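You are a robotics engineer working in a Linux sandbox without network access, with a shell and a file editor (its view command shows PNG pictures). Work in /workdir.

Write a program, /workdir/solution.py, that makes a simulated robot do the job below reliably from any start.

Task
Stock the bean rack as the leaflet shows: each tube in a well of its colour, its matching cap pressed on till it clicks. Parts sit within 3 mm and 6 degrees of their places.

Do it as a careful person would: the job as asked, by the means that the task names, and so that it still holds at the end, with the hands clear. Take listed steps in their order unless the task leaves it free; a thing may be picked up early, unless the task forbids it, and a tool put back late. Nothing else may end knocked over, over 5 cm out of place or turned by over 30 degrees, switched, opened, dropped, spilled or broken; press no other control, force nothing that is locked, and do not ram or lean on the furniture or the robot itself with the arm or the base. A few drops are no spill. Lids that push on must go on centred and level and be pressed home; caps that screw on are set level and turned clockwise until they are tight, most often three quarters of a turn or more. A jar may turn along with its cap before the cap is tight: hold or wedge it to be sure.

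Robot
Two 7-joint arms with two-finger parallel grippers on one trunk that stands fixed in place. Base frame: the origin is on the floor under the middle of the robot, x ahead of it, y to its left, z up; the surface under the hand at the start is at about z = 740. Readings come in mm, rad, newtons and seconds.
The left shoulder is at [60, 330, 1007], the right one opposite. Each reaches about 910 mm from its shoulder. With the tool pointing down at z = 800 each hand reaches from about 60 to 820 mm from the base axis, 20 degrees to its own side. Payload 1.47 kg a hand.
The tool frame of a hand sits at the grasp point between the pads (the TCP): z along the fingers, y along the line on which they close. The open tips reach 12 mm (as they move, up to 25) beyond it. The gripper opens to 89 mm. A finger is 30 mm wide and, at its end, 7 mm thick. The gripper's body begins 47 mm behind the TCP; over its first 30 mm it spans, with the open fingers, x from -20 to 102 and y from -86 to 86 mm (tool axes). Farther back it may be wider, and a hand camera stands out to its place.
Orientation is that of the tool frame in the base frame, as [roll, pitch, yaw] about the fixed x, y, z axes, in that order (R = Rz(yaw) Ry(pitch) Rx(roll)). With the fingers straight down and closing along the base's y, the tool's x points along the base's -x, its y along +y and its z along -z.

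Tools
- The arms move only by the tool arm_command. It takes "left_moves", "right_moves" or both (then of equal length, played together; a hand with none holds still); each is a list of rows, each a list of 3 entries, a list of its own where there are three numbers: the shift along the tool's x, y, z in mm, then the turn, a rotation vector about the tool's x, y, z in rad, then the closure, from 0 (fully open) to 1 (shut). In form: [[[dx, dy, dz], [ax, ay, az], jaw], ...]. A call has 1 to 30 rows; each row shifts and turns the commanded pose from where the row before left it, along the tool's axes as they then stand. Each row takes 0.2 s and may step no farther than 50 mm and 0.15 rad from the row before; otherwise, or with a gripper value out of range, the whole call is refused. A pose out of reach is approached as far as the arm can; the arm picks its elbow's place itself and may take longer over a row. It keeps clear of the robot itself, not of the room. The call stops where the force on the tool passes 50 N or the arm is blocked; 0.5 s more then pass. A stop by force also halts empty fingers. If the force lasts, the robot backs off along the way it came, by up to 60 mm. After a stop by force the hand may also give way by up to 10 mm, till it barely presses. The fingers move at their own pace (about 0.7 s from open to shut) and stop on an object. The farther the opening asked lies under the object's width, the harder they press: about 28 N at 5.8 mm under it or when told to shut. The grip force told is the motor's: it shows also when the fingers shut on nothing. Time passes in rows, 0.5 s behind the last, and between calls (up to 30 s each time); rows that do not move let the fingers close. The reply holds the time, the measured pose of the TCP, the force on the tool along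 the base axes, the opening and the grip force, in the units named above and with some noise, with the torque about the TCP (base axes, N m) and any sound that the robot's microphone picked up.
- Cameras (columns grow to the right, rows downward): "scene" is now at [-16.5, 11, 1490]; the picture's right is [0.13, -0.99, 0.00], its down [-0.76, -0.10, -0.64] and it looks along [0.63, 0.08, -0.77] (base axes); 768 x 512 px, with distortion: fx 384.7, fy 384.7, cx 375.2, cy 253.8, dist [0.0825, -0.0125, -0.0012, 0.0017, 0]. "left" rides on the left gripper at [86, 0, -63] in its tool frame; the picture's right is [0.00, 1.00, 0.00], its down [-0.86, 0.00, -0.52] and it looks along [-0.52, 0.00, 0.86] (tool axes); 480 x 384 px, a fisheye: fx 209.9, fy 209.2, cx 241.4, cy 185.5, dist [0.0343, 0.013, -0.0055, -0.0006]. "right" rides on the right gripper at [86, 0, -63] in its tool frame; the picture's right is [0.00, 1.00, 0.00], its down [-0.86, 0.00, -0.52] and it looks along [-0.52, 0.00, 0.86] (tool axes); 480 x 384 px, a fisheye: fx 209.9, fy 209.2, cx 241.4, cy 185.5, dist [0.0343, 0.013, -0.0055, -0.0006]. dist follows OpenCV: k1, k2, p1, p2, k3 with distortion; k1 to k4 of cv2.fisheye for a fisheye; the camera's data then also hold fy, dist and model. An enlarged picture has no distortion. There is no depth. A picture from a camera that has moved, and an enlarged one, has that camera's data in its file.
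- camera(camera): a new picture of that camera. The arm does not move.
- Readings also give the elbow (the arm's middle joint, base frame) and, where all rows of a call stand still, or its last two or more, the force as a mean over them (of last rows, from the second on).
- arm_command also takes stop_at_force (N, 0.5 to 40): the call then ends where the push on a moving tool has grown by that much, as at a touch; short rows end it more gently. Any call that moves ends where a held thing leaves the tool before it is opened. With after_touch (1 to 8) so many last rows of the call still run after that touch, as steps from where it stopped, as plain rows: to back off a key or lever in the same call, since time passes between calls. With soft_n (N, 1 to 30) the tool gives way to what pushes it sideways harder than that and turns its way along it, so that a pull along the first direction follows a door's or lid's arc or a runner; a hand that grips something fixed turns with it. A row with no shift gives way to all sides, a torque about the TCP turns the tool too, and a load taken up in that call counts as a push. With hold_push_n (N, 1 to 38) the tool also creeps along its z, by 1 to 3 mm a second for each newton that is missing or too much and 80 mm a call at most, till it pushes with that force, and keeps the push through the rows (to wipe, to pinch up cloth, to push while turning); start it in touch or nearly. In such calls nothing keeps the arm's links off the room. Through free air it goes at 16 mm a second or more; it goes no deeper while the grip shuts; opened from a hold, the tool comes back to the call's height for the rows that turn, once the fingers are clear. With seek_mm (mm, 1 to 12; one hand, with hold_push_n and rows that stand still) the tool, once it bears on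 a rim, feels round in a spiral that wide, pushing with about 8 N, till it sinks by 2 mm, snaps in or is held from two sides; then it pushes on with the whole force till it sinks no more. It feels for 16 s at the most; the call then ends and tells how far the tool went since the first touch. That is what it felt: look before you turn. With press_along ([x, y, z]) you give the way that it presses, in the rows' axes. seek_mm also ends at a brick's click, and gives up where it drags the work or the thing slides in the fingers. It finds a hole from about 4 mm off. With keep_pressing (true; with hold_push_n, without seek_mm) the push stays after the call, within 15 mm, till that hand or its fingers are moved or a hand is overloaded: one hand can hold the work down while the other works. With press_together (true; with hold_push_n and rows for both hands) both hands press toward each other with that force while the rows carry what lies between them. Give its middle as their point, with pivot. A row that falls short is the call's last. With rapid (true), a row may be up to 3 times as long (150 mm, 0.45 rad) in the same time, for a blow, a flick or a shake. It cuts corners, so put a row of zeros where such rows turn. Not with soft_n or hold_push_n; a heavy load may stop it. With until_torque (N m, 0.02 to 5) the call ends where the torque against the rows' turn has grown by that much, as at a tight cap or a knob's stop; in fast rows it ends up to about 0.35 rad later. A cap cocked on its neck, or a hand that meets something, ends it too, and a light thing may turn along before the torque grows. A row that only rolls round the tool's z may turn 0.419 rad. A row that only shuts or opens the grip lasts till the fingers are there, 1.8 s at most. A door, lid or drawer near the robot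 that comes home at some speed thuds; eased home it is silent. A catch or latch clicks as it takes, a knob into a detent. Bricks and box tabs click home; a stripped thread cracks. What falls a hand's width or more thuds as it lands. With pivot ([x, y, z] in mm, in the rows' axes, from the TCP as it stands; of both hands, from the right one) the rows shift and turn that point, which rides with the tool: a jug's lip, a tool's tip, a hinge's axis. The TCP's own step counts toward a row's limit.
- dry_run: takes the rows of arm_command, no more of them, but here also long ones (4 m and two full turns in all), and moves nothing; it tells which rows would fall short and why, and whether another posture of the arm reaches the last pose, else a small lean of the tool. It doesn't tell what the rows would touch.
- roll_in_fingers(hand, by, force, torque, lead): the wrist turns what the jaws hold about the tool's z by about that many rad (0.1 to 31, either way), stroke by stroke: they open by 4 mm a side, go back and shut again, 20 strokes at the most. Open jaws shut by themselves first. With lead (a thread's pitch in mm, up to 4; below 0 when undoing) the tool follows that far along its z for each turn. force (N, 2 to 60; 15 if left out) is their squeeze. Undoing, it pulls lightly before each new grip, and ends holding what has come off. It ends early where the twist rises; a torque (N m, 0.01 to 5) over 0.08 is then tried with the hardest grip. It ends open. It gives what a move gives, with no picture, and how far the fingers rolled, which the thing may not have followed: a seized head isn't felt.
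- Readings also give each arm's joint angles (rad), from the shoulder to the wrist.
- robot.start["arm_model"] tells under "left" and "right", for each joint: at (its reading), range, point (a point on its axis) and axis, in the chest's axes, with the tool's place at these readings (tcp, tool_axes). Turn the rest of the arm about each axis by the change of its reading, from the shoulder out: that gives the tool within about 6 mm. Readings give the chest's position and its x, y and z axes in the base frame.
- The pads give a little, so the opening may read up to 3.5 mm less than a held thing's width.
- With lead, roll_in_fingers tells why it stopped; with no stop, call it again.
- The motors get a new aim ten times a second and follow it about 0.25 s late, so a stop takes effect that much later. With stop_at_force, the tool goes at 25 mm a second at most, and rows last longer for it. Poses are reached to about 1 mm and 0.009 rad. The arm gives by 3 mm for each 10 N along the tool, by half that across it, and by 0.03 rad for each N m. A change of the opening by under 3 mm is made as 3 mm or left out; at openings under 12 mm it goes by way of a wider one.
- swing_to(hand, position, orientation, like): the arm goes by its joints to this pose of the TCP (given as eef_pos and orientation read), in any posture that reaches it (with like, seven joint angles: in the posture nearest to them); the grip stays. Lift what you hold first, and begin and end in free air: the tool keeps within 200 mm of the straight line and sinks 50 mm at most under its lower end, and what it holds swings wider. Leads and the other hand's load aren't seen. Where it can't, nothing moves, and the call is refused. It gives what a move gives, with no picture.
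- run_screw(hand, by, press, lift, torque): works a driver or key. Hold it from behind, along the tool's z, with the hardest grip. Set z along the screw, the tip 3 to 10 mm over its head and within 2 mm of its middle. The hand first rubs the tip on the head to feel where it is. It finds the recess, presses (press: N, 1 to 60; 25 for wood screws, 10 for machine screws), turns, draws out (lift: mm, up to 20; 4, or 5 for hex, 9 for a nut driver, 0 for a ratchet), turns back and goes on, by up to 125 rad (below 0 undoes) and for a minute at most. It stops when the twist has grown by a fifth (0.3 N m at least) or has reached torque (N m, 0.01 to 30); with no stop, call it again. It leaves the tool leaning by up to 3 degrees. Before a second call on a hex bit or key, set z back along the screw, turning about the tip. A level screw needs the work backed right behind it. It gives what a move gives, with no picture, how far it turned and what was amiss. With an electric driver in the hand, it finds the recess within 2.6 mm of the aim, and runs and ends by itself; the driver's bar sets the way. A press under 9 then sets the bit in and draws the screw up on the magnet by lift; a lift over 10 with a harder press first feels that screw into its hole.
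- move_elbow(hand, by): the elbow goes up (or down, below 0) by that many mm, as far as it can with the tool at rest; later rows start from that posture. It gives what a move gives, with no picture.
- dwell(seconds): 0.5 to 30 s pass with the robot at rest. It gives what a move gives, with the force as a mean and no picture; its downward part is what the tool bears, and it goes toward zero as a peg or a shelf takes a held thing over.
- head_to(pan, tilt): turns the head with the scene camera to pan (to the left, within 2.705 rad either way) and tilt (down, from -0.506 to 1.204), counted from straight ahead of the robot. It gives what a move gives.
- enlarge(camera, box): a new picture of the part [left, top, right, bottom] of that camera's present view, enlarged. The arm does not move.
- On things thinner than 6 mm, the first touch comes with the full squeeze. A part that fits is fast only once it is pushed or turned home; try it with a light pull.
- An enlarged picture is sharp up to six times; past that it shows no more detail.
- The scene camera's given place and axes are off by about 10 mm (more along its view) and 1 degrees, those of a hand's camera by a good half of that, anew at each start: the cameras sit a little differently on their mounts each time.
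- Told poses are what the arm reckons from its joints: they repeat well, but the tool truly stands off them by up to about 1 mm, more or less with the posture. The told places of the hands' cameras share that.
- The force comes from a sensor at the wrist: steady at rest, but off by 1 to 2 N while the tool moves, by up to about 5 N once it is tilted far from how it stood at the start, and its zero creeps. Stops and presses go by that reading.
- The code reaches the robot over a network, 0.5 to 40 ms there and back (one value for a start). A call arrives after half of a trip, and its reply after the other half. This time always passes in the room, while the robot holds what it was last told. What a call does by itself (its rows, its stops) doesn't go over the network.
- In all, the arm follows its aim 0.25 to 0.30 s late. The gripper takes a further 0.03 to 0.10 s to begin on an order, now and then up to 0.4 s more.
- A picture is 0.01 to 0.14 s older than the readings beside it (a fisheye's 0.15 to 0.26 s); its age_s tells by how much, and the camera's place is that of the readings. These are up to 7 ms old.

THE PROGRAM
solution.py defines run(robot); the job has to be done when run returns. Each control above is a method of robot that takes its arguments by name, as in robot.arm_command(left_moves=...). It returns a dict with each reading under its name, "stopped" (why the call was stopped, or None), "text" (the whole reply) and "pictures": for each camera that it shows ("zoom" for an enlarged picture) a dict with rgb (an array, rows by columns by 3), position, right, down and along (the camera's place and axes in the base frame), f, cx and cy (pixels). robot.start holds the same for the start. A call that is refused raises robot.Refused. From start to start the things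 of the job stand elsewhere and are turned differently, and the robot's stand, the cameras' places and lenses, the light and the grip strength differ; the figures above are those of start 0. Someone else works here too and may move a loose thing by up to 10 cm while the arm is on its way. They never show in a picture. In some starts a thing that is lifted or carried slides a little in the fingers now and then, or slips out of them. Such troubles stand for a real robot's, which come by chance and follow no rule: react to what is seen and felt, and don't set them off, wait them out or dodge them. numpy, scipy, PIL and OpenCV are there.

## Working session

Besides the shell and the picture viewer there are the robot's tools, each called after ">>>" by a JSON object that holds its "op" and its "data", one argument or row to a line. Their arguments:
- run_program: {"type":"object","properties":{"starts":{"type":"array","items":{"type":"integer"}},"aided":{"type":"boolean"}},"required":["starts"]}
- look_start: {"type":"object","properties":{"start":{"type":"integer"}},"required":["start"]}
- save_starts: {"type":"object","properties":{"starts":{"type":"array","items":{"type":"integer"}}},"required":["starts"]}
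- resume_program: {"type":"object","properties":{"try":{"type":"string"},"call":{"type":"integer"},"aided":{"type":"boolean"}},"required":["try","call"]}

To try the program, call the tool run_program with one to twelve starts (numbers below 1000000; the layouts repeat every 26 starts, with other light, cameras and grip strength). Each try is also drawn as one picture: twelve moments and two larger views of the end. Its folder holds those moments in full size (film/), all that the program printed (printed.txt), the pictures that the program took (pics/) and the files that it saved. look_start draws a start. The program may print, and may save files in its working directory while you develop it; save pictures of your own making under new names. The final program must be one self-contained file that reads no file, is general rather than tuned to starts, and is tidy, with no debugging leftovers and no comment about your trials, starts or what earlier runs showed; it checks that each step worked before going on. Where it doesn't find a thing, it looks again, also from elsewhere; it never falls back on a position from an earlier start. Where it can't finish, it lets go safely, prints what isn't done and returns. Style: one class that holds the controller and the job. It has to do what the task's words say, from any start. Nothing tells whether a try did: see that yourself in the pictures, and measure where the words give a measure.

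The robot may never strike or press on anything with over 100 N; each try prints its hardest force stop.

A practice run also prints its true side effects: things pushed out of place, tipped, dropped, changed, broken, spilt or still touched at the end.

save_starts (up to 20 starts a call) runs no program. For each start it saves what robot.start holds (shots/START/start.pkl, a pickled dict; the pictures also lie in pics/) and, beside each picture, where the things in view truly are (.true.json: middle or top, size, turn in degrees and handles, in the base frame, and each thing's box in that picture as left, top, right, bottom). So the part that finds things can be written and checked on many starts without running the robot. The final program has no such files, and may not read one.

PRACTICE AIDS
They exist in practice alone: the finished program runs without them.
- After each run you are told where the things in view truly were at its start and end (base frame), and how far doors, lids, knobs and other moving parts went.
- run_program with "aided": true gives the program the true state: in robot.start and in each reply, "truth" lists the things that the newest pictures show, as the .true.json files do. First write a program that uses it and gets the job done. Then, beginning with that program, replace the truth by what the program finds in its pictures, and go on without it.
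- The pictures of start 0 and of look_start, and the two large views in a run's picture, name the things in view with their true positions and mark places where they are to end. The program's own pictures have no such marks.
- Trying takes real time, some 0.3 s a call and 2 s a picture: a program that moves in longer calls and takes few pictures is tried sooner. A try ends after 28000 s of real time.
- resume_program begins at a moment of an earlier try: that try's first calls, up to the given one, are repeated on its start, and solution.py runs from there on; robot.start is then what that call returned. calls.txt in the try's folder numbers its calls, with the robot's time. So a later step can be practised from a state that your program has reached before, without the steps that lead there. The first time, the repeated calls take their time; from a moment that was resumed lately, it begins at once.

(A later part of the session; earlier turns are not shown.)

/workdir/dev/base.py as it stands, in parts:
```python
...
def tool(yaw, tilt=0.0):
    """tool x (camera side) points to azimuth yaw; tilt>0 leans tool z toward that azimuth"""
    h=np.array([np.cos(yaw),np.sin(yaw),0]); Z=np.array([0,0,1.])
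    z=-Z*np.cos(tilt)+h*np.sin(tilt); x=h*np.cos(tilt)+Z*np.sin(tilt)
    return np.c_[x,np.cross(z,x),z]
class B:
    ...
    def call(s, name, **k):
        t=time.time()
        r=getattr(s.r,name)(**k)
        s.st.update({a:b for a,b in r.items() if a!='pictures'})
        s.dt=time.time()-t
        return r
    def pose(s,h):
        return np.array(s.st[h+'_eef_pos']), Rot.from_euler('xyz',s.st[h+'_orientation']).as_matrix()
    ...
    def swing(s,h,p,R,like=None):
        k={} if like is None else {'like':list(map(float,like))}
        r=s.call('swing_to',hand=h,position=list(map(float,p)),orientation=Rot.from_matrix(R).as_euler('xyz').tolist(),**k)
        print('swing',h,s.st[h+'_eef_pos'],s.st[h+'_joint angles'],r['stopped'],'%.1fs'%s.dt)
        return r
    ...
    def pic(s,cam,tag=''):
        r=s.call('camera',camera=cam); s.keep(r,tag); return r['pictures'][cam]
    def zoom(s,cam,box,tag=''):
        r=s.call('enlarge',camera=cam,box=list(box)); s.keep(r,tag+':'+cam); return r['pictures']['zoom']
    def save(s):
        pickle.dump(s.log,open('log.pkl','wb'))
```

```bash
cd /workdir; cat > dev/mont.py <<'EOF'
import sys
from PIL import Image
def mont(files,out='/tmp/m.png',cols=2,scale=1.0):
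    ims=[Image.open(f).convert('RGB') if isinstance(f,str) else Image.fromarray(f) for f in files]
    ims=[i.resize((int(i.width*scale),int(i.height*scale)),Image.LANCZOS) if scale!=1 else i for i in ims]
    w=max(i.width for i in ims);h=max(i.height for i in ims)
    M=Image.new('RGB',(w*cols,h*((len(ims)+cols-1)//cols)))
    for k,i in enumerate(ims): M.paste(i,((k%cols)*w,(k//cols)*h))
    M.save(out)
if __name__=='__main__':
    mont(sys.argv[3:],cols=int(sys.argv[1]),scale=float(sys.argv[2]))
EOF
p=runs/004_start0/pics; python3 dev/mont.py 3 1 $p/007_scene.png $p/008_left.png $p/010_left.png $p/011_zoom.png $p/012_zoom.png $p/013_zoom.png $p/017_zoom.png $p/018_scene.png $p/024_left.png; cat $p/01[123]_zoom.json
```

```text
{"position": [647.1, 35.0, 963.3], "right": [0.0026, -1.0, -0.0033], "down": [-0.8531, -0.0039, 0.5218], "along": [-0.5218, 0.0015, -0.8531], "f": 286.7, "cx": 243.1, "cy": 217.3, "age_s": 0.214}{"position": [646.9, 35.1, 963.1], "right": [0.0024, -1.0, -0.0032], "down": [-0.853, -0.0037, 0.5218], "along": [-0.5218, 0.0015, -0.8531], "f": 111.9, "cx": 239.8, "cy": 239.8, "age_s": 0.188}{"position": [646.8, 35.2, 963.1], "right": [0.0024, -1.0, -0.003], "down": [-0.8532, -0.0036, 0.5216], "along": [-0.5216, 0.0013, -0.8532], "f": 1234.4, "cx": 248.5, "cy": 261.3, "age_s": 0.195}
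```

View /tmp/m.png

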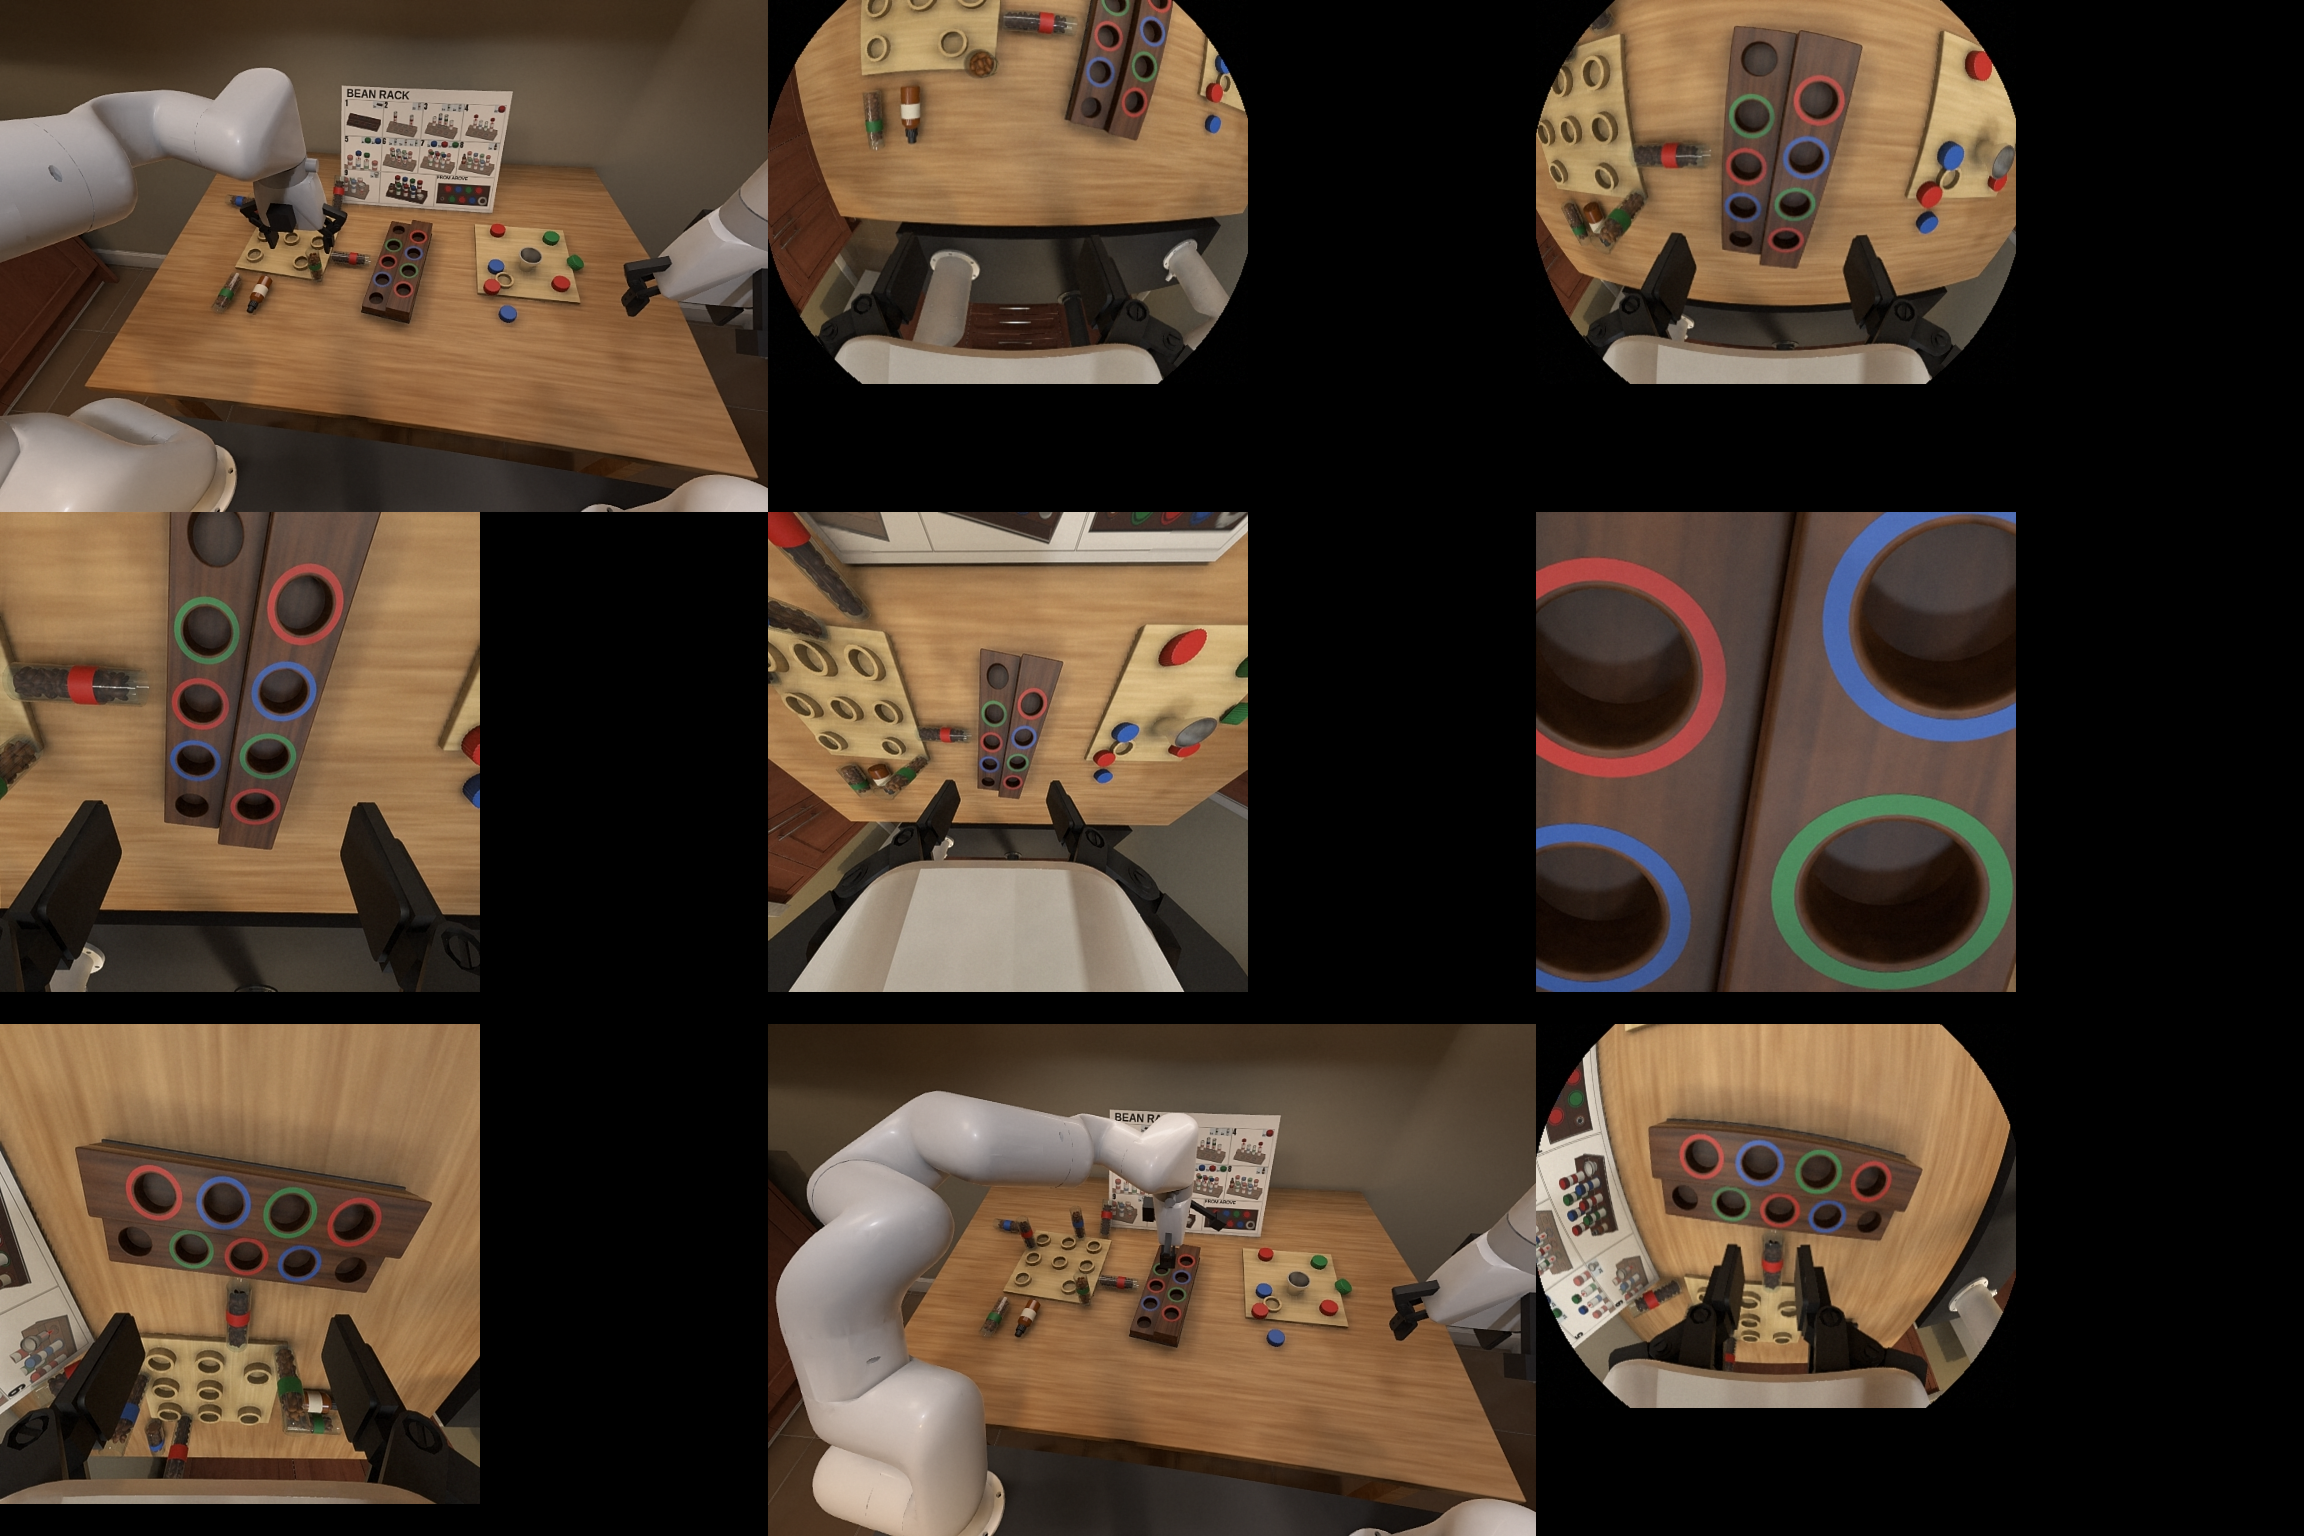

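```bash
cd /workdir; python3 -c "
import pickle, numpy as np
L=pickle.load(open('runs/004_start0/log.pkl','rb'))
for e in L[:9]:
    s=e['st']; print(e['cam'],s['left_eef_pos'],s['left_joint angles'],s['left_elbow'],[ (k,v) for k,v in s.items() if 'allow' in k and 'left' in k])
for s in range(13):
    d=pickle.load(open(f'shots/{s}/start.pkl','rb'))
    print(s,d['left_eef_pos'],d['left_orientation'],d['left_joint angles'],'|',d['right_eef_pos'],d['right_orientation'],d['right_joint angles'],d['head pan, tilt'],d['pictures']['scene']['f'],d['pictures']['left']['f'])
import json
for s in range(8,13):
    seen={}
    for c in ['scene','left','right']:
        d=json.load(open(f'shots/{s}/pics/000_{c}.true.json'))
        for t in d['things']:
            seen[(t['name'],tuple(t['centre']))]=t
    print('start',s,[(t['name'][5:9],[int(a) for a in t['centre']],t['tilt']) if 'rack' not in t['name'] else (t['centre'],t['yaw']) for k,t in sorted(seen.items())])
"
```

```text
scene [400.0, 199.8, 999.5] [0.244, -0.377, 0.106, 2.318, 0.042, 1.203, 0.332] [1.1, 338.9, 1298.9] []
left [400.0, 199.8, 999.5] [0.244, -0.377, 0.106, 2.318, 0.042, 1.203, 0.332] [1.1, 338.9, 1298.9] []
left [560.0, 34.4, 900.6] [0.36, 0.44, 0.208, 1.66, -0.101, 1.058, 0.602] [216.1, 259.8, 1250.0] [("left joints allow a turn about the tool's z of", [4.189, -2.618])]
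zoom [560.0, 34.4, 900.6] [0.36, 0.44, 0.208, 1.66, -0.101, 1.058, 0.602] [216.1, 259.8, 1250.0] [("left joints allow a turn about the tool's z of", [4.189, -2.618])]
zoom [560.0, 34.4, 900.6] [0.36, 0.44, 0.208, 1.66, -0.101, 1.058, 0.602] [216.1, 259.8, 1250.0] [("left joints allow a turn about the tool's z of", [4.189, -2.618])]
zoom [560.0, 34.4, 900.6] [0.36, 0.44, 0.208, 1.66, -0.101, 1.058, 0.602] [216.1, 259.8, 1250.0] [("left joints allow a turn about the tool's z of", [4.189, -2.618])]
left [559.9, 35.1, 899.3] [0.155, 0.464, 0.452, 1.67, -0.227, 1.056, -0.897] [228.0, 279.9, 1248.0] [("left joints allow a turn about the tool's z of", [2.618, -4.189])]
zoom [559.9, 35.1, 899.3] [0.155, 0.464, 0.452, 1.67, -0.227, 1.056, -0.897] [228.0, 279.9, 1248.0] [("left joints allow a turn about the tool's z of", [2.618, -4.189])]
scene [559.9, 35.1, 899.3] [0.155, 0.464, 0.452, 1.67, -0.227, 1.056, -0.897] [228.0, 279.9, 1248.0] [("left joints allow a turn about the tool's z of", [2.618, -4.189])]
0 [360.5, 153.2, 1100.6] [3.141, 0.0, 3.142] [1.061, -0.478, -0.394, 2.07, -0.178, 1.517, -2.426] | [426.5, -179.0, 1032.3] [3.14, 0.0, 3.14] [1.428, -0.466, -0.86, 2.126, -0.354, 1.346, -2.433] [0.127, 0.88] 384.7 209.9
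1 [492.3, 433.4, 1061.0] [3.14, 0.0, -3.14] [-1.553, -0.344, 1.134, 1.892, 0.314, 1.407, 2.646] | [462.7, 6.3, 992.7] [-3.141, 0.0, 3.142] [0.517, 0.171, 0.195, 1.761, -0.035, 1.213, -2.421] [0.33, 0.895] 322.8 209.9
2 [400.7, 231.2, 1101.6] [-3.141, -0.002, -3.14] [1.058, -0.513, -0.571, 2.046, -0.267, 1.541, -2.585] | [450.0, -109.6, 1009.5] [3.142, 0.002, 3.142] [0.522, -0.098, -0.007, 2.026, -0.002, 1.211, -2.627] [0.124, 0.878] 344.4 209.9
3 [407.4, 220.1, 1097.3] [-3.141, 0.0, -3.14] [0.637, -0.396, -0.26, 2.042, -0.099, 1.485, -2.735] | [472.9, -639.5, 998.3] [-3.142, 0.0, -3.14] [-0.592, 0.136, -0.056, 1.785, 0.009, 1.22, 2.492] [0.122, 0.855] 328.3 209.9
4 [418.8, 197.0, 1034.6] [-3.141, 0.0, -3.14] [0.674, -0.339, -0.274, 2.173, -0.093, 1.297, -2.7] | [531.1, -247.5, 994.3] [3.141, 0.002, -3.141] [-1.278, 0.372, 1.618, 1.934, -0.391, 1.25, -2.669] [-0.122, 0.899] 318.5 209.9
5 [353.2, 168.7, 1092.6] [-3.14, 0.002, 3.14] [1.072, -0.541, -0.414, 2.131, -0.209, 1.513, -2.419] | [571.6, -249.9, 992.6] [3.141, 0.0, 3.141] [-1.026, 0.661, 1.527, 1.751, -0.672, 1.401, -2.519] [0.054, 0.833] 324.8 209.9
6 [384.2, 258.4, 1102.0] [3.141, 0.0, -3.141] [0.785, -0.543, -0.407, 2.107, -0.206, 1.541, -2.704] | [451.5, -101.8, 1037.9] [-3.14, 0.0, -3.14] [0.531, -0.087, -0.002, 1.934, -0.002, 1.295, -2.615] [0.215, 0.911] 319.7 209.9
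7 [476.0, 429.0, 1016.4] [-3.141, 0.0, 3.141] [-1.122, -0.25, 0.808, 2.073, 0.188, 1.248, 2.751] | [458.2, -65.1, 999.9] [3.142, 0.0, -3.141] [0.492, 0.009, 0.094, 1.936, 0.0, 1.197, -2.553] [0.213, 0.878] 375.6 209.9
8 [418.0, 199.0, 1021.1] [-3.141, 0.0, 3.142] [0.668, -0.342, -0.276, 2.217, -0.096, 1.257, -2.704] | [445.5, -124.9, 1025.5] [-3.142, 0.0, -3.141] [0.742, -0.145, -0.237, 2.025, -0.035, 1.258, -2.623] [0.031, 0.894] 291.1 209.9
9 [432.8, 165.5, 1075.1] [3.14, 0.002, 3.141] [0.689, -0.25, -0.237, 1.984, -0.061, 1.4, -2.672] | [441.6, -139.4, 1048.3] [-3.141, 0.0, -3.141] [1.456, -0.297, -0.869, 1.993, -0.23, 1.349, -2.48] [0.051, 0.84] 357.9 209.9
10 [398.7, 235.1, 1036.3] [3.141, 0.0, 3.14] [0.635, -0.456, -0.297, 2.258, -0.133, 1.323, -2.742] | [375.9, -111.3, 1099.1] [-3.14, 0.002, -3.142] [0.876, -0.323, -0.22, 1.981, -0.072, 1.477, -2.468] [0.03, 0.894] 324.4 209.9
11 [456.0, 199.6, 1047.9] [3.142, 0.0, -3.142] [1.223, -0.314, -0.785, 2.026, -0.227, 1.347, -2.628] | [443.1, -133.8, 1063.9] [3.142, 0.0, 3.142] [0.981, -0.188, -0.459, 1.941, -0.084, 1.37, -2.595] [0.058, 0.869] 315.9 209.9
12 [463.5, 265.2, 993.2] [3.142, 0.0, 3.141] [0.609, -0.241, -0.414, 2.196, -0.105, 1.169, -2.894] | [449.3, -110.7, 1009.2] [-3.141, 0.0, 3.141] [0.522, -0.099, -0.009, 2.03, -0.002, 1.213, -2.628] [-0.033, 0.873] 296.1 209.9
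start 8 [('mist', [560, 232, 796], 0), ('tube', [475, 395, 755], 90), ('tube', [478, 304, 755], 90), ('tube', [612, 157, 799], 0), ('tube', [633, 283, 799], 0), ('tube', [637, 430, 755], 90), ('tube', [758, 437, 755], 90), ('tube', [840, 309, 755], 90), ('g fu', [493, -307, 763], 0), ('cap', [585, -193, 755], 26), ('cap', [672, -356, 758], 0), ('cap', [676, -424, 755], 27), ('cap', [742, -422, 755], 24), ('cap', [755, -354, 758], 0), ('cap', [771, -195, 754], 21), ([600.0, -17.0, 763.0], 92.0)]
start 9 [('mist', [754, 146, 796], 0), ('tube', [492, 378, 755], 90), ('tube', [572, 258, 799], 0), ('tube', [597, 330, 799], 0), ('tube', [603, 157, 799], 0), ('tube', [640, 427, 755], 90), ('tube', [681, 157, 799], 0), ('tube', [848, 417, 755], 90), ('g fu', [591, -295, 773], 0), ('cap', [615, -210, 758], 0), ('cap', [648, -428, 755], 26), ('cap', [667, -348, 758], 0), ('cap', [729, -400, 758], 0), ('cap', [759, -324, 758], 0), ('cap', [763, -199, 755], 24), ([608.0, -34.0, 763.0], -9.0)]
start 10 [('mist', [538, 260, 796], 0), ('tube', [433, 372, 755], 90), ('tube', [508, 364, 799], 0), ('tube', [549, 215, 799], 0), ('tube', [615, 175, 792], 38), ('tube', [647, 338, 799], 0), ('tube', [771, 210, 780], 54), ('tube', [784, 444, 755], 90), ('g fu', [522, -261, 773], 0), ('cap', [555, -156, 758], 0), ('cap', [557, -363, 758], 0), ('cap', [617, -257, 758], 0), ('cap', [660, -172, 758], 0), ('cap', [665, -377, 755], 26), ('cap', [730, -362, 754], 21), ([610.0, 25.0, 763.0], -90.0)]
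start 11 [('mist', [498, 377, 755], 90), ('tube', [568, 210, 799], 0), ('tube', [607, 319, 799], 0), ('tube', [672, 274, 799], 0), ('tube', [684, 482, 755], 90), ('tube', [686, 345, 799], 0), ('tube', [766, 331, 799], 0), ('tube', [767, 477, 755], 90), ('g fu', [494, -233, 763], 0), ('cap', [660, -332, 758], 0), ('cap', [676, -142, 756], 27), ('cap', [682, -262, 758], 0), ('cap', [730, -332, 758], 0), ('cap', [730, -188, 758], 0), ('cap', [758, -259, 758], 0), ([706.0, 34.0, 763.0], -92.0)]
start 12 [('mist', [607, 235, 796], 0), ('tube', [533, 336, 755], 90), ('tube', [655, 349, 799], 0), ('tube', [725, 415, 799], 0), ('tube', [761, 269, 799], 0), ('tube', [803, 128, 755], 90), ('tube', [818, 482, 755], 90), ('tube', [884, 345, 755], 90), ('g fu', [632, -269, 773], 0), ('cap', [598, -362, 755], 24), ('cap', [642, -142, 755], 26), ('cap', [704, -157, 758], 0), ('cap', [712, -381, 755], 23), ('cap', [722, -259, 758], 0), ('cap', [829, -347, 755], 25), ([684.0, -12.0, 763.0], -166.0)]
```

```bash
cd /workdir; python3 -c "
import pickle, numpy as np, cv2
from scipy.optimize import least_squares
from scipy.spatial.transform import Rotation as Rot
np.set_printoptions(precision=1,suppress=True)
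import json
from PIL import Image
p=json.load(open('runs/003_start0/pics/001_zoom.json'))
R=np.c_[p['right'],p['down'],p['along']]; c=np.array(p['position'])
def ray(u,v): 
    d=R@np.array([(u-p['cx'])/p['f'],(v-p['cy'])/p['f'],1]); return d/np.linalg.norm(d)
TL,TR=ray(58,21),ray(704,47); B1,B2=ray(150,470),ray(600,500); Rr=ray(652,400); Ll=ray(55,150)
b1=c+B1*(740-c[2])/B1[2]; b2=c+B2*(740-c[2])/B2[2]
print(b1,b2)
u=(b2-b1)/np.linalg.norm(b2-b1); n0=np.cross([0,0,1],u)
for lean in [0,10,15,20,25,30]:
    a=np.radians(lean); up=np.array([0,0,1])*np.cos(a)+n0*np.sin(a); n=np.cross(u,up)
    P=[c+d*((b1-c)@n)/(d@n) for d in (TL,TR,Ll,Rr)]
    print(lean,[np.array([(q-b1)@u,(q-b1)@up]) for q in P],P[0],P[1])
p=json.load(open('shots/0/pics/000_scene.json'))
R=np.c_[p['right'],p['down'],p['along']]; c=np.array(p['position'])
K=np.array([[p['f'],0,p['cx']],[0,p['f'],p['cy']],[0,0,1]])
for uv in [(86,386),(757,477),(232,149),(595,167)]:
    x=cv2.undistortPoints(np.array([[uv]],float),K,np.array(p['dist']))[0,0]; d=R@np.r_[x,1]; print(c+d*(740-c[2])/d[2])
"
```

```text
[774.5 138.7 740. ] [ 784.7 -186.5  740. ]
0 [array([-45.5, 337.2]), array([309.1, 340.1]), array([-52.7, 256.8]), array([339.8,  94.3])] [ 773.   184.2 1077.2] [ 784.2 -170.2 1080.1]
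10 [array([-55.7, 313.7]), array([323.3, 316.5]), array([-60.7, 235. ]), array([344.1,  83.6])] [ 827.2  196.1 1048.9] [ 839.5 -182.7 1051.7]
15 [array([-60.3, 306.4]), array([329.8, 309.3]), array([-64.3, 227.9]), array([346. ,  79.9])] [ 851.8  201.5 1036. ] [ 864.8 -188.4 1038.8]
20 [array([-64.8, 301.8]), array([336.1, 304.7]), array([-67.6, 222.9]), array([347.7,  77.2])] [ 875.6  206.8 1023.6] [ 889.2 -193.9 1026.3]
25 [array([-69.2, 299.5]), array([342.2, 302.5]), array([-70.9, 219.7]), array([349.3,  75.1])] [ 898.8  211.8 1011.4] [ 913.  -199.3 1014.1]
30 [array([-73.5, 299.5]), array([348.3, 302.6]), array([-74.1, 218.3]), array([350.8,  73.7])] [921.8 216.9 999.4] [ 936.6 -204.7 1002. ]
[203.8 595.4 740. ]
[ 210.8 -582.8  740. ]
[971.8 600.5 740. ]
[1017.4 -519.9  740. ]
```

```bash
cd /workdir; cat > dev/collect.py <<'EOF'
def project(p,P):
    R=np.c_[p['right'],p['down'],p['along']]; X=(np.atleast_2d(P)-p['position'])@R
    import cv2
    x=X[:,:2]/X[:,2:]
    K=np.array([[p['f'],0,p['cx']],[0,p.get('fy',p['f']),p['cy']],[0,0,1]])
    if p.get('model')=='fisheye': return cv2.fisheye.distortPoints(x[None],K,np.array(p['dist']))[0]
    return cv2.projectPoints(X,np.zeros(3),np.zeros(3),K,np.array(p.get('dist',np.zeros(5))))[0][:,0]
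def zoomat(b,cam,p,P,tag):
    uv=project(p,P); h,w=p['rgb'].shape[:2]
    lo=np.clip(uv.min(0),0,[w,h]); hi=np.clip(uv.max(0),0,[w,h])
    return b.zoom(cam,[int(lo[0]),int(lo[1]),int(hi[0]),int(hi[1])],tag)
def ring(c,r):
    a=np.linspace(0,6.28,16); return np.array(c)+np.c_[np.cos(a)*r,np.sin(a)*r,0*a]
def gocam(b,h,cam,yaw,tilt):
    R=tool(yaw,tilt); p=np.array(cam)-R@np.array([86,0,-63.])
    rows=b.rows(h,p,R,50)
    rows+= [[[0,0,0],[0,0,0],b.jaw[h]]]*2
    for i in range(0,len(rows),30):
        r=b.call('arm_command',**{h+'_moves':rows[i:i+30]})
    print(h,p,'err',b.pose(h)[0]-p,r['stopped'],b.st[h+'_joint angles'],'%.1f'%b.dt)
def run(robot):
    b=B(robot)
    T={}
    for t in robot.start['truth']: T.setdefault(t['name'],[]).append(t['centre'])
    rack=np.array(T['tube rack'][0])
    park={'left':([330,520,1030],0.6),'right':([330,-520,1030],-0.6)}
    for h in park:
        b.swing(h,park[h][0],tool(park[h][1]),like=[-0.6,-0.5,0,2.3,0,1.3,0])
    b.call('dwell',seconds=0.5)
    p=b.pic('scene','scene')
    zones={'left':np.mean(T['bean tube'],0),'right':np.mean(T['tube cap'],0)}
    for k in zones: zones[k][2]=770
    zoomat(b,'scene',p,ring(rack,170),'scene_rack')
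    zoomat(b,'scene',p,ring(zones['left'],300),'scene_left')
    zoomat(b,'scene',p,ring(zones['right'],250),'scene_right')
    for h,s in (('left',1),('right',-1)):
        z=zones[h]
        for i,(dx,dy) in enumerate([(-20,110),(-150,0),(-20,-110)]):
            cam=np.array([min(z[0]+dx,700),z[1]+dy*s,1080])
            yaw=np.arctan2(cam[1]-330*s,cam[0]-60)*0.5
            d=(z-cam); ahead=d[0]*np.cos(yaw)+d[1]*np.sin(yaw)
            tilt=np.radians(22)+np.arctan2(ahead,310)
            gocam(b,h,cam,yaw,tilt)
            p=b.pic(h,f'zone_{h}_{i}')
            zoomat(b,h,p,ring(z,270 if h=='left' else 220),f'zone_{h}_{i}')
        az=np.arctan2(rack[1]-330*s,rack[0]-60)
        for i,(dyaw,hgt,off,tl) in enumerate([(1.3*s,1040,(-60,0),0),(0,1010,(-110,0),30),(-1.3*s,1020,(-40,0),10),(-0.3*s,1080,(-10,60),15)]):
            yaw=az+dyaw
            cam=np.array([rack[0]+off[0],rack[1]+off[1]*s,hgt])
            cam[:2]+=np.array([np.cos(yaw),np.sin(yaw)])*(70 if i in(0,2) else 0)
            gocam(b,h,cam,yaw,np.radians(tl))
            p=b.pic(h,f'rack_{h}_{i}')
            zoomat(b,h,p,ring(rack,135),f'rack_{h}_{i}')
        R=tool(park[h][1]); gocam(b,h,np.array(park[h][0])+R@np.array([86,0,-63.]),park[h][1],0)
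    b.save()
EOF
cat dev/base.py dev/collect.py > solution.py
```

```text
(no output)
```

>>> {"op": "run_program", "data": {
  "starts": [0,6],
  "aided": true
}}

```text
start 0: the program ran to its end; ended at 49 s after 51 calls; force stops 0; side effects: none; picture: runs/005_start0/film.png
truly, at the start (base frame, mm): tube rack middle [549.0, 35.0, 763.0], turned 172.0 degrees; bean tube middle [760.0, 223.0, 785.0], turned -68.0 degrees; bean tube middle [729.0, 490.0, 755.0], turned -5.0 degrees; bean tube middle [499.0, 227.0, 799.0], turned -24.0 degrees; bean tube middle [661.0, 413.0, 799.0], turned -13.0 degrees; bean tube middle [431.0, 423.0, 755.0], turned -96.0 degrees; bean tube middle [563.0, 158.0, 755.0], turned -2.0 degrees; bean tube middle [714.0, 290.0, 799.0], turned -14.0 degrees; dosing funnel middle [586.0, -263.0, 773.0], turned -23.0 degrees; bean mister middle [432.0, 351.0, 755.0], turned 84.0 degrees; tube cap middle [513.0, -180.0, 758.0], turned -159.0 degrees; tube cap middle [573.0, -193.0, 758.0], turned 180.0 degrees; tube cap middle [609.0, -376.0, 756.0], turned 96.0 degrees; tube cap middle [540.0, -332.0, 758.0], turned -90.0 degrees; tube cap middle [680.0, -332.0, 758.0], turned -90.0 degrees; tube cap middle [693.0, -205.0, 758.0], turned 88.0 degrees
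truly, at the end (base frame, mm): tube rack middle [549.0, 35.0, 763.0], turned 172.0 degrees; bean tube middle [760.0, 223.0, 785.0], turned -68.0 degrees; bean tube middle [729.0, 490.0, 755.0], turned -5.0 degrees; bean tube middle [499.0, 227.0, 799.0], turned -24.0 degrees; bean tube middle [661.0, 413.0, 799.0], turned -13.0 degrees; bean tube middle [431.0, 423.0, 755.0], turned -96.0 degrees; bean tube middle [563.0, 158.0, 755.0], turned -2.0 degrees; bean tube middle [714.0, 290.0, 799.0], turned -14.0 degrees; dosing funnel middle [586.0, -263.0, 773.0], turned -23.0 degrees; bean mister middle [432.0, 351.0, 755.0], turned 84.0 degrees; tube cap middle [513.0, -180.0, 758.0], turned -159.0 degrees; tube cap middle [573.0, -193.0, 758.0], turned 180.0 degrees; tube cap middle [609.0, -376.0, 756.0], turned 96.0 degrees; tube cap middle [540.0, -332.0, 758.0], turned -90.0 degrees; tube cap middle [680.0, -332.0, 758.0], turned -90.0 degrees; tube cap middle [693.0, -205.0, 758.0], turned 88.0 degrees
swing left [330.1, 520.1, 1030.1] [-0.616, -0.508, 0.002, 2.334, 0.003, 1.316, -0.014] None 2.7s
swing right [329.8, -520.0, 1030.2] [-0.586, -0.506, -0.021, 2.332, -0.012, 1.318, 0.0] None 2.7s
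left [549.492 422.984 987.586] err [0.308 0.116 0.014] None [-0.356, -0.178, 0.154, 2.323, 0.117, 0.583, -0.188] 1.5
left [461.367 317.879 973.969] err [-0.667  0.121  0.131] None [0.0, -0.609, 0.164, 2.972, 0.443, -0.059, -0.293] 1.2
left [548.891 213.674 988.004] err [-0.091 -0.274  0.996] None [-0.356, -0.195, 0.588, 2.302, 0.105, 0.593, 0.059] 1.2
left [477.372  24.01  977.   ] err [-0.372  1.09  -0.8  ] None [-0.22, 0.237, 0.935, 1.831, -0.209, 1.175, 1.538] 1.8
left [402.2    57.201 912.44 ] err [-1.2   -0.301 -0.14 ] None [0.173, -0.318, 0.583, 2.717, 0.311, 0.188, -0.052] 2.0
left [510.009  38.616 943.023] err [ 0.791  0.084 -0.123] None [0.284, 0.218, 0.246, 1.866, 0.133, 1.026, -1.388] 2.2
left [494.578 144.841 996.888] err [ 0.222 -0.141  0.212] None [0.185, -0.173, 0.161, 2.208, 0.197, 0.885, -0.602] 1.8
left [ 330.  520. 1030.] err [ 0.4  0.3 -0.3] None [-0.445, -0.518, -0.138, 2.34, -0.068, 1.309, 0.051] 2.2
right [ 529.626 -377.209  986.805] err [ 0.074 -0.091  0.195] None [-0.283, -0.278, 0.173, 2.426, 0.127, 0.562, -0.148] 1.5
right [ 440.186 -270.521  973.981] err [ 0.014 -0.679  0.519] None [0.04, -0.71, 0.267, 3.025, 0.379, -0.01, -0.136] 1.3
right [ 526.604 -168.381  988.93 ] err [-0.404  0.481 -0.43 ] None [-0.258, -0.22, 0.595, 2.314, 0.086, 0.623, 0.129] 1.2
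right [476.348  44.795 977.   ] err [-0.548 -0.195 -0.3  ] None [0.035, 0.421, 0.857, 1.616, -0.332, 1.262, 1.609] 1.9
right [404.558   9.292 912.44 ] err [ 0.642  0.308 -0.04 ] None [0.021, -0.162, 0.794, 2.574, 0.108, 0.159, 0.096] 2.0
right [510.359  31.501 943.023] err [-0.359  0.399 -0.423] None [0.143, 0.398, 0.562, 1.682, -0.047, 1.07, -1.257] 2.0
right [499.688 -78.963 996.888] err [-0.288 -0.337 -0.588] None [0.016, -0.066, 0.45, 2.094, 0.195, 0.887, -0.578] 1.7
right [ 330. -520. 1030.] err [-0.5  0.2 -1.3] None [-0.639, -0.513, 0.016, 2.344, 0.017, 1.307, -0.03] 2.6

start 6: the program ran to its end; ended at 49 s after 51 calls; force stops 0; side effects: none; picture: runs/005_start6/film.png
truly, at the start (base frame, mm): tube rack middle [551.0, 62.0, 763.0], turned 179.0 degrees; bean tube middle [736.0, 535.0, 755.0], turned -6.0 degrees; bean tube middle [784.0, 305.0, 755.0], turned -91.0 degrees; bean tube middle [509.0, 450.0, 799.0], turned -34.0 degrees; bean tube middle [562.0, 359.0, 799.0], turned -60.0 degrees; bean tube middle [563.0, 539.0, 755.0], turned 1.0 degrees; bean tube middle [610.0, 287.0, 799.0], turned 27.0 degrees; bean tube middle [643.0, 373.0, 799.0], turned 86.0 degrees; dosing funnel middle [466.0, -200.0, 760.0], turned 81.0 degrees; bean mister middle [502.0, 329.0, 796.0], turned -27.0 degrees; tube cap middle [711.0, -229.0, 758.0], turned -14.0 degrees; tube cap middle [627.0, -146.0, 758.0], turned 171.0 degrees; tube cap middle [593.0, -295.0, 758.0], turned -101.0 degrees; tube cap middle [545.0, -122.0, 758.0], turned 13.0 degrees; tube cap middle [714.0, -302.0, 758.0], turned -85.0 degrees; tube cap middle [680.0, -103.0, 758.0], turned 6.0 degrees
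truly, at the end (base frame, mm): tube rack middle [551.0, 62.0, 763.0], turned 179.0 degrees; bean tube middle [736.0, 535.0, 755.0], turned -6.0 degrees; bean tube middle [784.0, 305.0, 755.0], turned -91.0 degrees; bean tube middle [509.0, 450.0, 799.0], turned -34.0 degrees; bean tube middle [562.0, 359.0, 799.0], turned -60.0 degrees; bean tube middle [563.0, 539.0, 755.0], turned 1.0 degrees; bean tube middle [610.0, 287.0, 799.0], turned 27.0 degrees; bean tube middle [643.0, 373.0, 799.0], turned 86.0 degrees; dosing funnel middle [466.0, -200.0, 760.0], turned 81.0 degrees; bean mister middle [502.0, 329.0, 796.0], turned -27.0 degrees; tube cap middle [711.0, -229.0, 758.0], turned -14.0 degrees; tube cap middle [627.0, -146.0, 758.0], turned 171.0 degrees; tube cap middle [593.0, -295.0, 758.0], turned -101.0 degrees; tube cap middle [545.0, -122.0, 758.0], turned 13.0 degrees; tube cap middle [714.0, -302.0, 758.0], turned -85.0 degrees; tube cap middle [680.0, -103.0, 758.0], turned 6.0 degrees
swing left [329.9, 519.9, 1030.0] [-0.578, -0.513, -0.026, 2.339, -0.016, 1.312, 0.0] None 2.9s
swing right [329.8, -520.3, 1030.0] [-0.559, -0.51, -0.045, 2.335, -0.019, 1.314, 0.002] None 2.7s
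left [554.702 507.784 989.049] err [-0.502  0.016 -0.849] None [-0.382, -0.072, 0.016, 2.196, 0.133, 0.642, -0.29] 1.3
left [468.388 405.841 973.986] err [-0.088  0.459 -0.186] None [-0.01, -0.543, -0.077, 2.916, 0.513, -0.073, -0.534] 1.2
left [558.407 298.399 986.486] err [-0.107 -0.299  0.314] None [-0.428, -0.206, 0.485, 2.344, 0.15, 0.548, -0.072] 1.1
left [479.857  50.518 977.   ] err [ 0.143  0.082 -0.1  ] None [-0.33, 0.187, 0.983, 1.88, -0.171, 1.162, 1.517] 1.7
left [403.276  82.591 912.44 ] err [-0.176  0.309  0.06 ] None [0.175, -0.368, 0.543, 2.758, 0.372, 0.206, -0.112] 2.2
left [511.851  65.656 943.023] err [0.249 0.544 0.177] None [0.288, 0.169, 0.188, 1.927, 0.159, 1.009, -1.401] 1.9
left [494.467 169.876 996.888] err [ 0.633 -0.476  0.112] None [0.18, -0.202, 0.117, 2.241, 0.194, 0.88, -0.618] 1.7
left [ 330.  520. 1030.] err [-1.5 -0.3 -1.2] None [-0.431, -0.52, -0.148, 2.34, -0.075, 1.316, 0.066] 2.3
right [ 575.424 -310.399  985.626] err [-1.524  1.599 -1.926] None [-0.264, -0.14, 0.302, 2.309, 0.063, 0.518, -0.023] 1.7
right [ 483.622 -201.17   974.015] err [ 0.478 -1.03  -0.115] None [-0.072, -0.45, 0.476, 2.847, 0.234, -0.108, 0.063] 1.1
right [ 569.313 -100.859  989.806] err [0.087 1.159 0.294] None [-0.382, 0.063, 0.845, 2.051, -0.216, 0.695, 0.387] 1.2
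right [478.036  71.378 977.   ] err [-0.336 -0.278  0.2  ] None [0.134, 0.482, 0.812, 1.527, -0.358, 1.283, 1.616] 1.7
right [407.413  35.185 912.44 ] err [0.787 0.215 0.16 ] None [-0.103, -0.084, 0.922, 2.491, -0.084, 0.19, 0.241] 2.2
right [512.472  58.547 943.023] err [-0.572  0.253 -0.023] None [0.009, 0.543, 0.82, 1.587, -0.25, 1.117, -1.134] 2.0
right [503.465 -53.214 996.888] err [-0.165  0.314  0.312] None [-0.237, -0.012, 0.752, 2.037, 0.162, 0.885, -0.548] 1.8
right [ 330. -520. 1030.] err [-0.5 -0.1 -0.9] None [-0.831, -0.518, 0.173, 2.339, 0.093, 1.316, -0.106] 2.3
```

```bash
cd /workdir; d=$(ls -d runs/* | tail -1); echo $d; cat $d/printed.txt; ls $d/pics/*.png | tr '\n' ' '
```

```text
runs/005_start6
swing left [329.9, 519.9, 1030.0] [-0.578, -0.513, -0.026, 2.339, -0.016, 1.312, 0.0] None 2.9s
swing right [329.8, -520.3, 1030.0] [-0.559, -0.51, -0.045, 2.335, -0.019, 1.314, 0.002] None 2.7s
left [554.702 507.784 989.049] err [-0.502  0.016 -0.849] None [-0.382, -0.072, 0.016, 2.196, 0.133, 0.642, -0.29] 1.3
left [468.388 405.841 973.986] err [-0.088  0.459 -0.186] None [-0.01, -0.543, -0.077, 2.916, 0.513, -0.073, -0.534] 1.2
left [558.407 298.399 986.486] err [-0.107 -0.299  0.314] None [-0.428, -0.206, 0.485, 2.344, 0.15, 0.548, -0.072] 1.1
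left [479.857  50.518 977.   ] err [ 0.143  0.082 -0.1  ] None [-0.33, 0.187, 0.983, 1.88, -0.171, 1.162, 1.517] 1.7
left [403.276  82.591 912.44 ] err [-0.176  0.309  0.06 ] None [0.175, -0.368, 0.543, 2.758, 0.372, 0.206, -0.112] 2.2
left [511.851  65.656 943.023] err [0.249 0.544 0.177] None [0.288, 0.169, 0.188, 1.927, 0.159, 1.009, -1.401] 1.9
left [494.467 169.876 996.888] err [ 0.633 -0.476  0.112] None [0.18, -0.202, 0.117, 2.241, 0.194, 0.88, -0.618] 1.7
left [ 330.  520. 1030.] err [-1.5 -0.3 -1.2] None [-0.431, -0.52, -0.148, 2.34, -0.075, 1.316, 0.066] 2.3
right [ 575.424 -310.399  985.626] err [-1.524  1.599 -1.926] None [-0.264, -0.14, 0.302, 2.309, 0.063, 0.518, -0.023] 1.7
right [ 483.622 -201.17   974.015] err [ 0.478 -1.03  -0.115] None [-0.072, -0.45, 0.476, 2.847, 0.234, -0.108, 0.063] 1.1
right [ 569.313 -100.859  989.806] err [0.087 1.159 0.294] None [-0.382, 0.063, 0.845, 2.051, -0.216, 0.695, 0.387] 1.2
right [478.036  71.378 977.   ] err [-0.336 -0.278  0.2  ] None [0.134, 0.482, 0.812, 1.527, -0.358, 1.283, 1.616] 1.7
right [407.413  35.185 912.44 ] err [0.787 0.215 0.16 ] None [-0.103, -0.084, 0.922, 2.491, -0.084, 0.19, 0.241] 2.2
right [512.472  58.547 943.023] err [-0.572  0.253 -0.023] None [0.009, 0.543, 0.82, 1.587, -0.25, 1.117, -1.134] 2.0
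right [503.465 -53.214 996.888] err [-0.165  0.314  0.312] None [-0.237, -0.012, 0.752, 2.037, 0.162, 0.885, -0.548] 1.8
right [ 330. -520. 1030.] err [-0.5 -0.1 -0.9] None [-0.831, -0.518, 0.173, 2.339, 0.093, 1.316, -0.106] 2.3
runs/005_start6/pics/000_left.png runs/005_start6/pics/000_right.png runs/005_start6/pics/000_scene.png runs/005_start6/pics/005_scene.png runs/005_start6/pics/006_zoom.png runs/005_start6/pics/007_zoom.png runs/005_start6/pics/008_zoom.png runs/005_start6/pics/010_left.png runs/005_start6/pics/011_zoom.png runs/005_start6/pics/013_left.png runs/005_start6/pics/014_zoom.png runs/005_start6/pics/017_left.png runs/005_start6/pics/018_zoom.png runs/005_start6/pics/020_left.png runs/005_start6/pics/021_zoom.png runs/005_start6/pics/024_left.png runs/005_start6/pics/025_zoom.png runs/005_start6/pics/027_left.png runs/005_start6/pics/028_zoom.png runs/005_start6/pics/031_left.png runs/005_start6/pics/032_zoom.png runs/005_start6/pics/036_right.png runs/005_start6/pics/037_zoom.png runs/005_start6/pics/039_right.png runs/005_start6/pics/040_zoom.png runs/005_start6/pics/042_right.png runs/005_start6/pics/043_zoom.png runs/005_start6/pics/046_right.png runs/005_start6/pics/047_zoom.png runs/005_start6/pics/049_right.png runs/005_start6/pics/050_zoom.png runs/005_start6/pics/053_right.png runs/005_start6/pics/054_zoom.png runs/005_start6/pics/056_right.png runs/005_start6/pics/057_zoom.png 
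```

```bash
cd /workdir; p=runs/005_start6/pics; python3 dev/mont.py 4 1 $p/010_left.png $p/011_zoom.png $p/014_zoom.png $p/018_zoom.png $p/037_zoom.png $p/040_zoom.png $p/043_zoom.png $p/047_zoom.png; python3 -c "
import sys; sys.path.insert(0,'dev')
from mont import mont
p='$p'
mont([p+'/007_zoom.png',p+'/008_zoom.png'],'/tmp/m2.png')"
```

```text
(no output)
```

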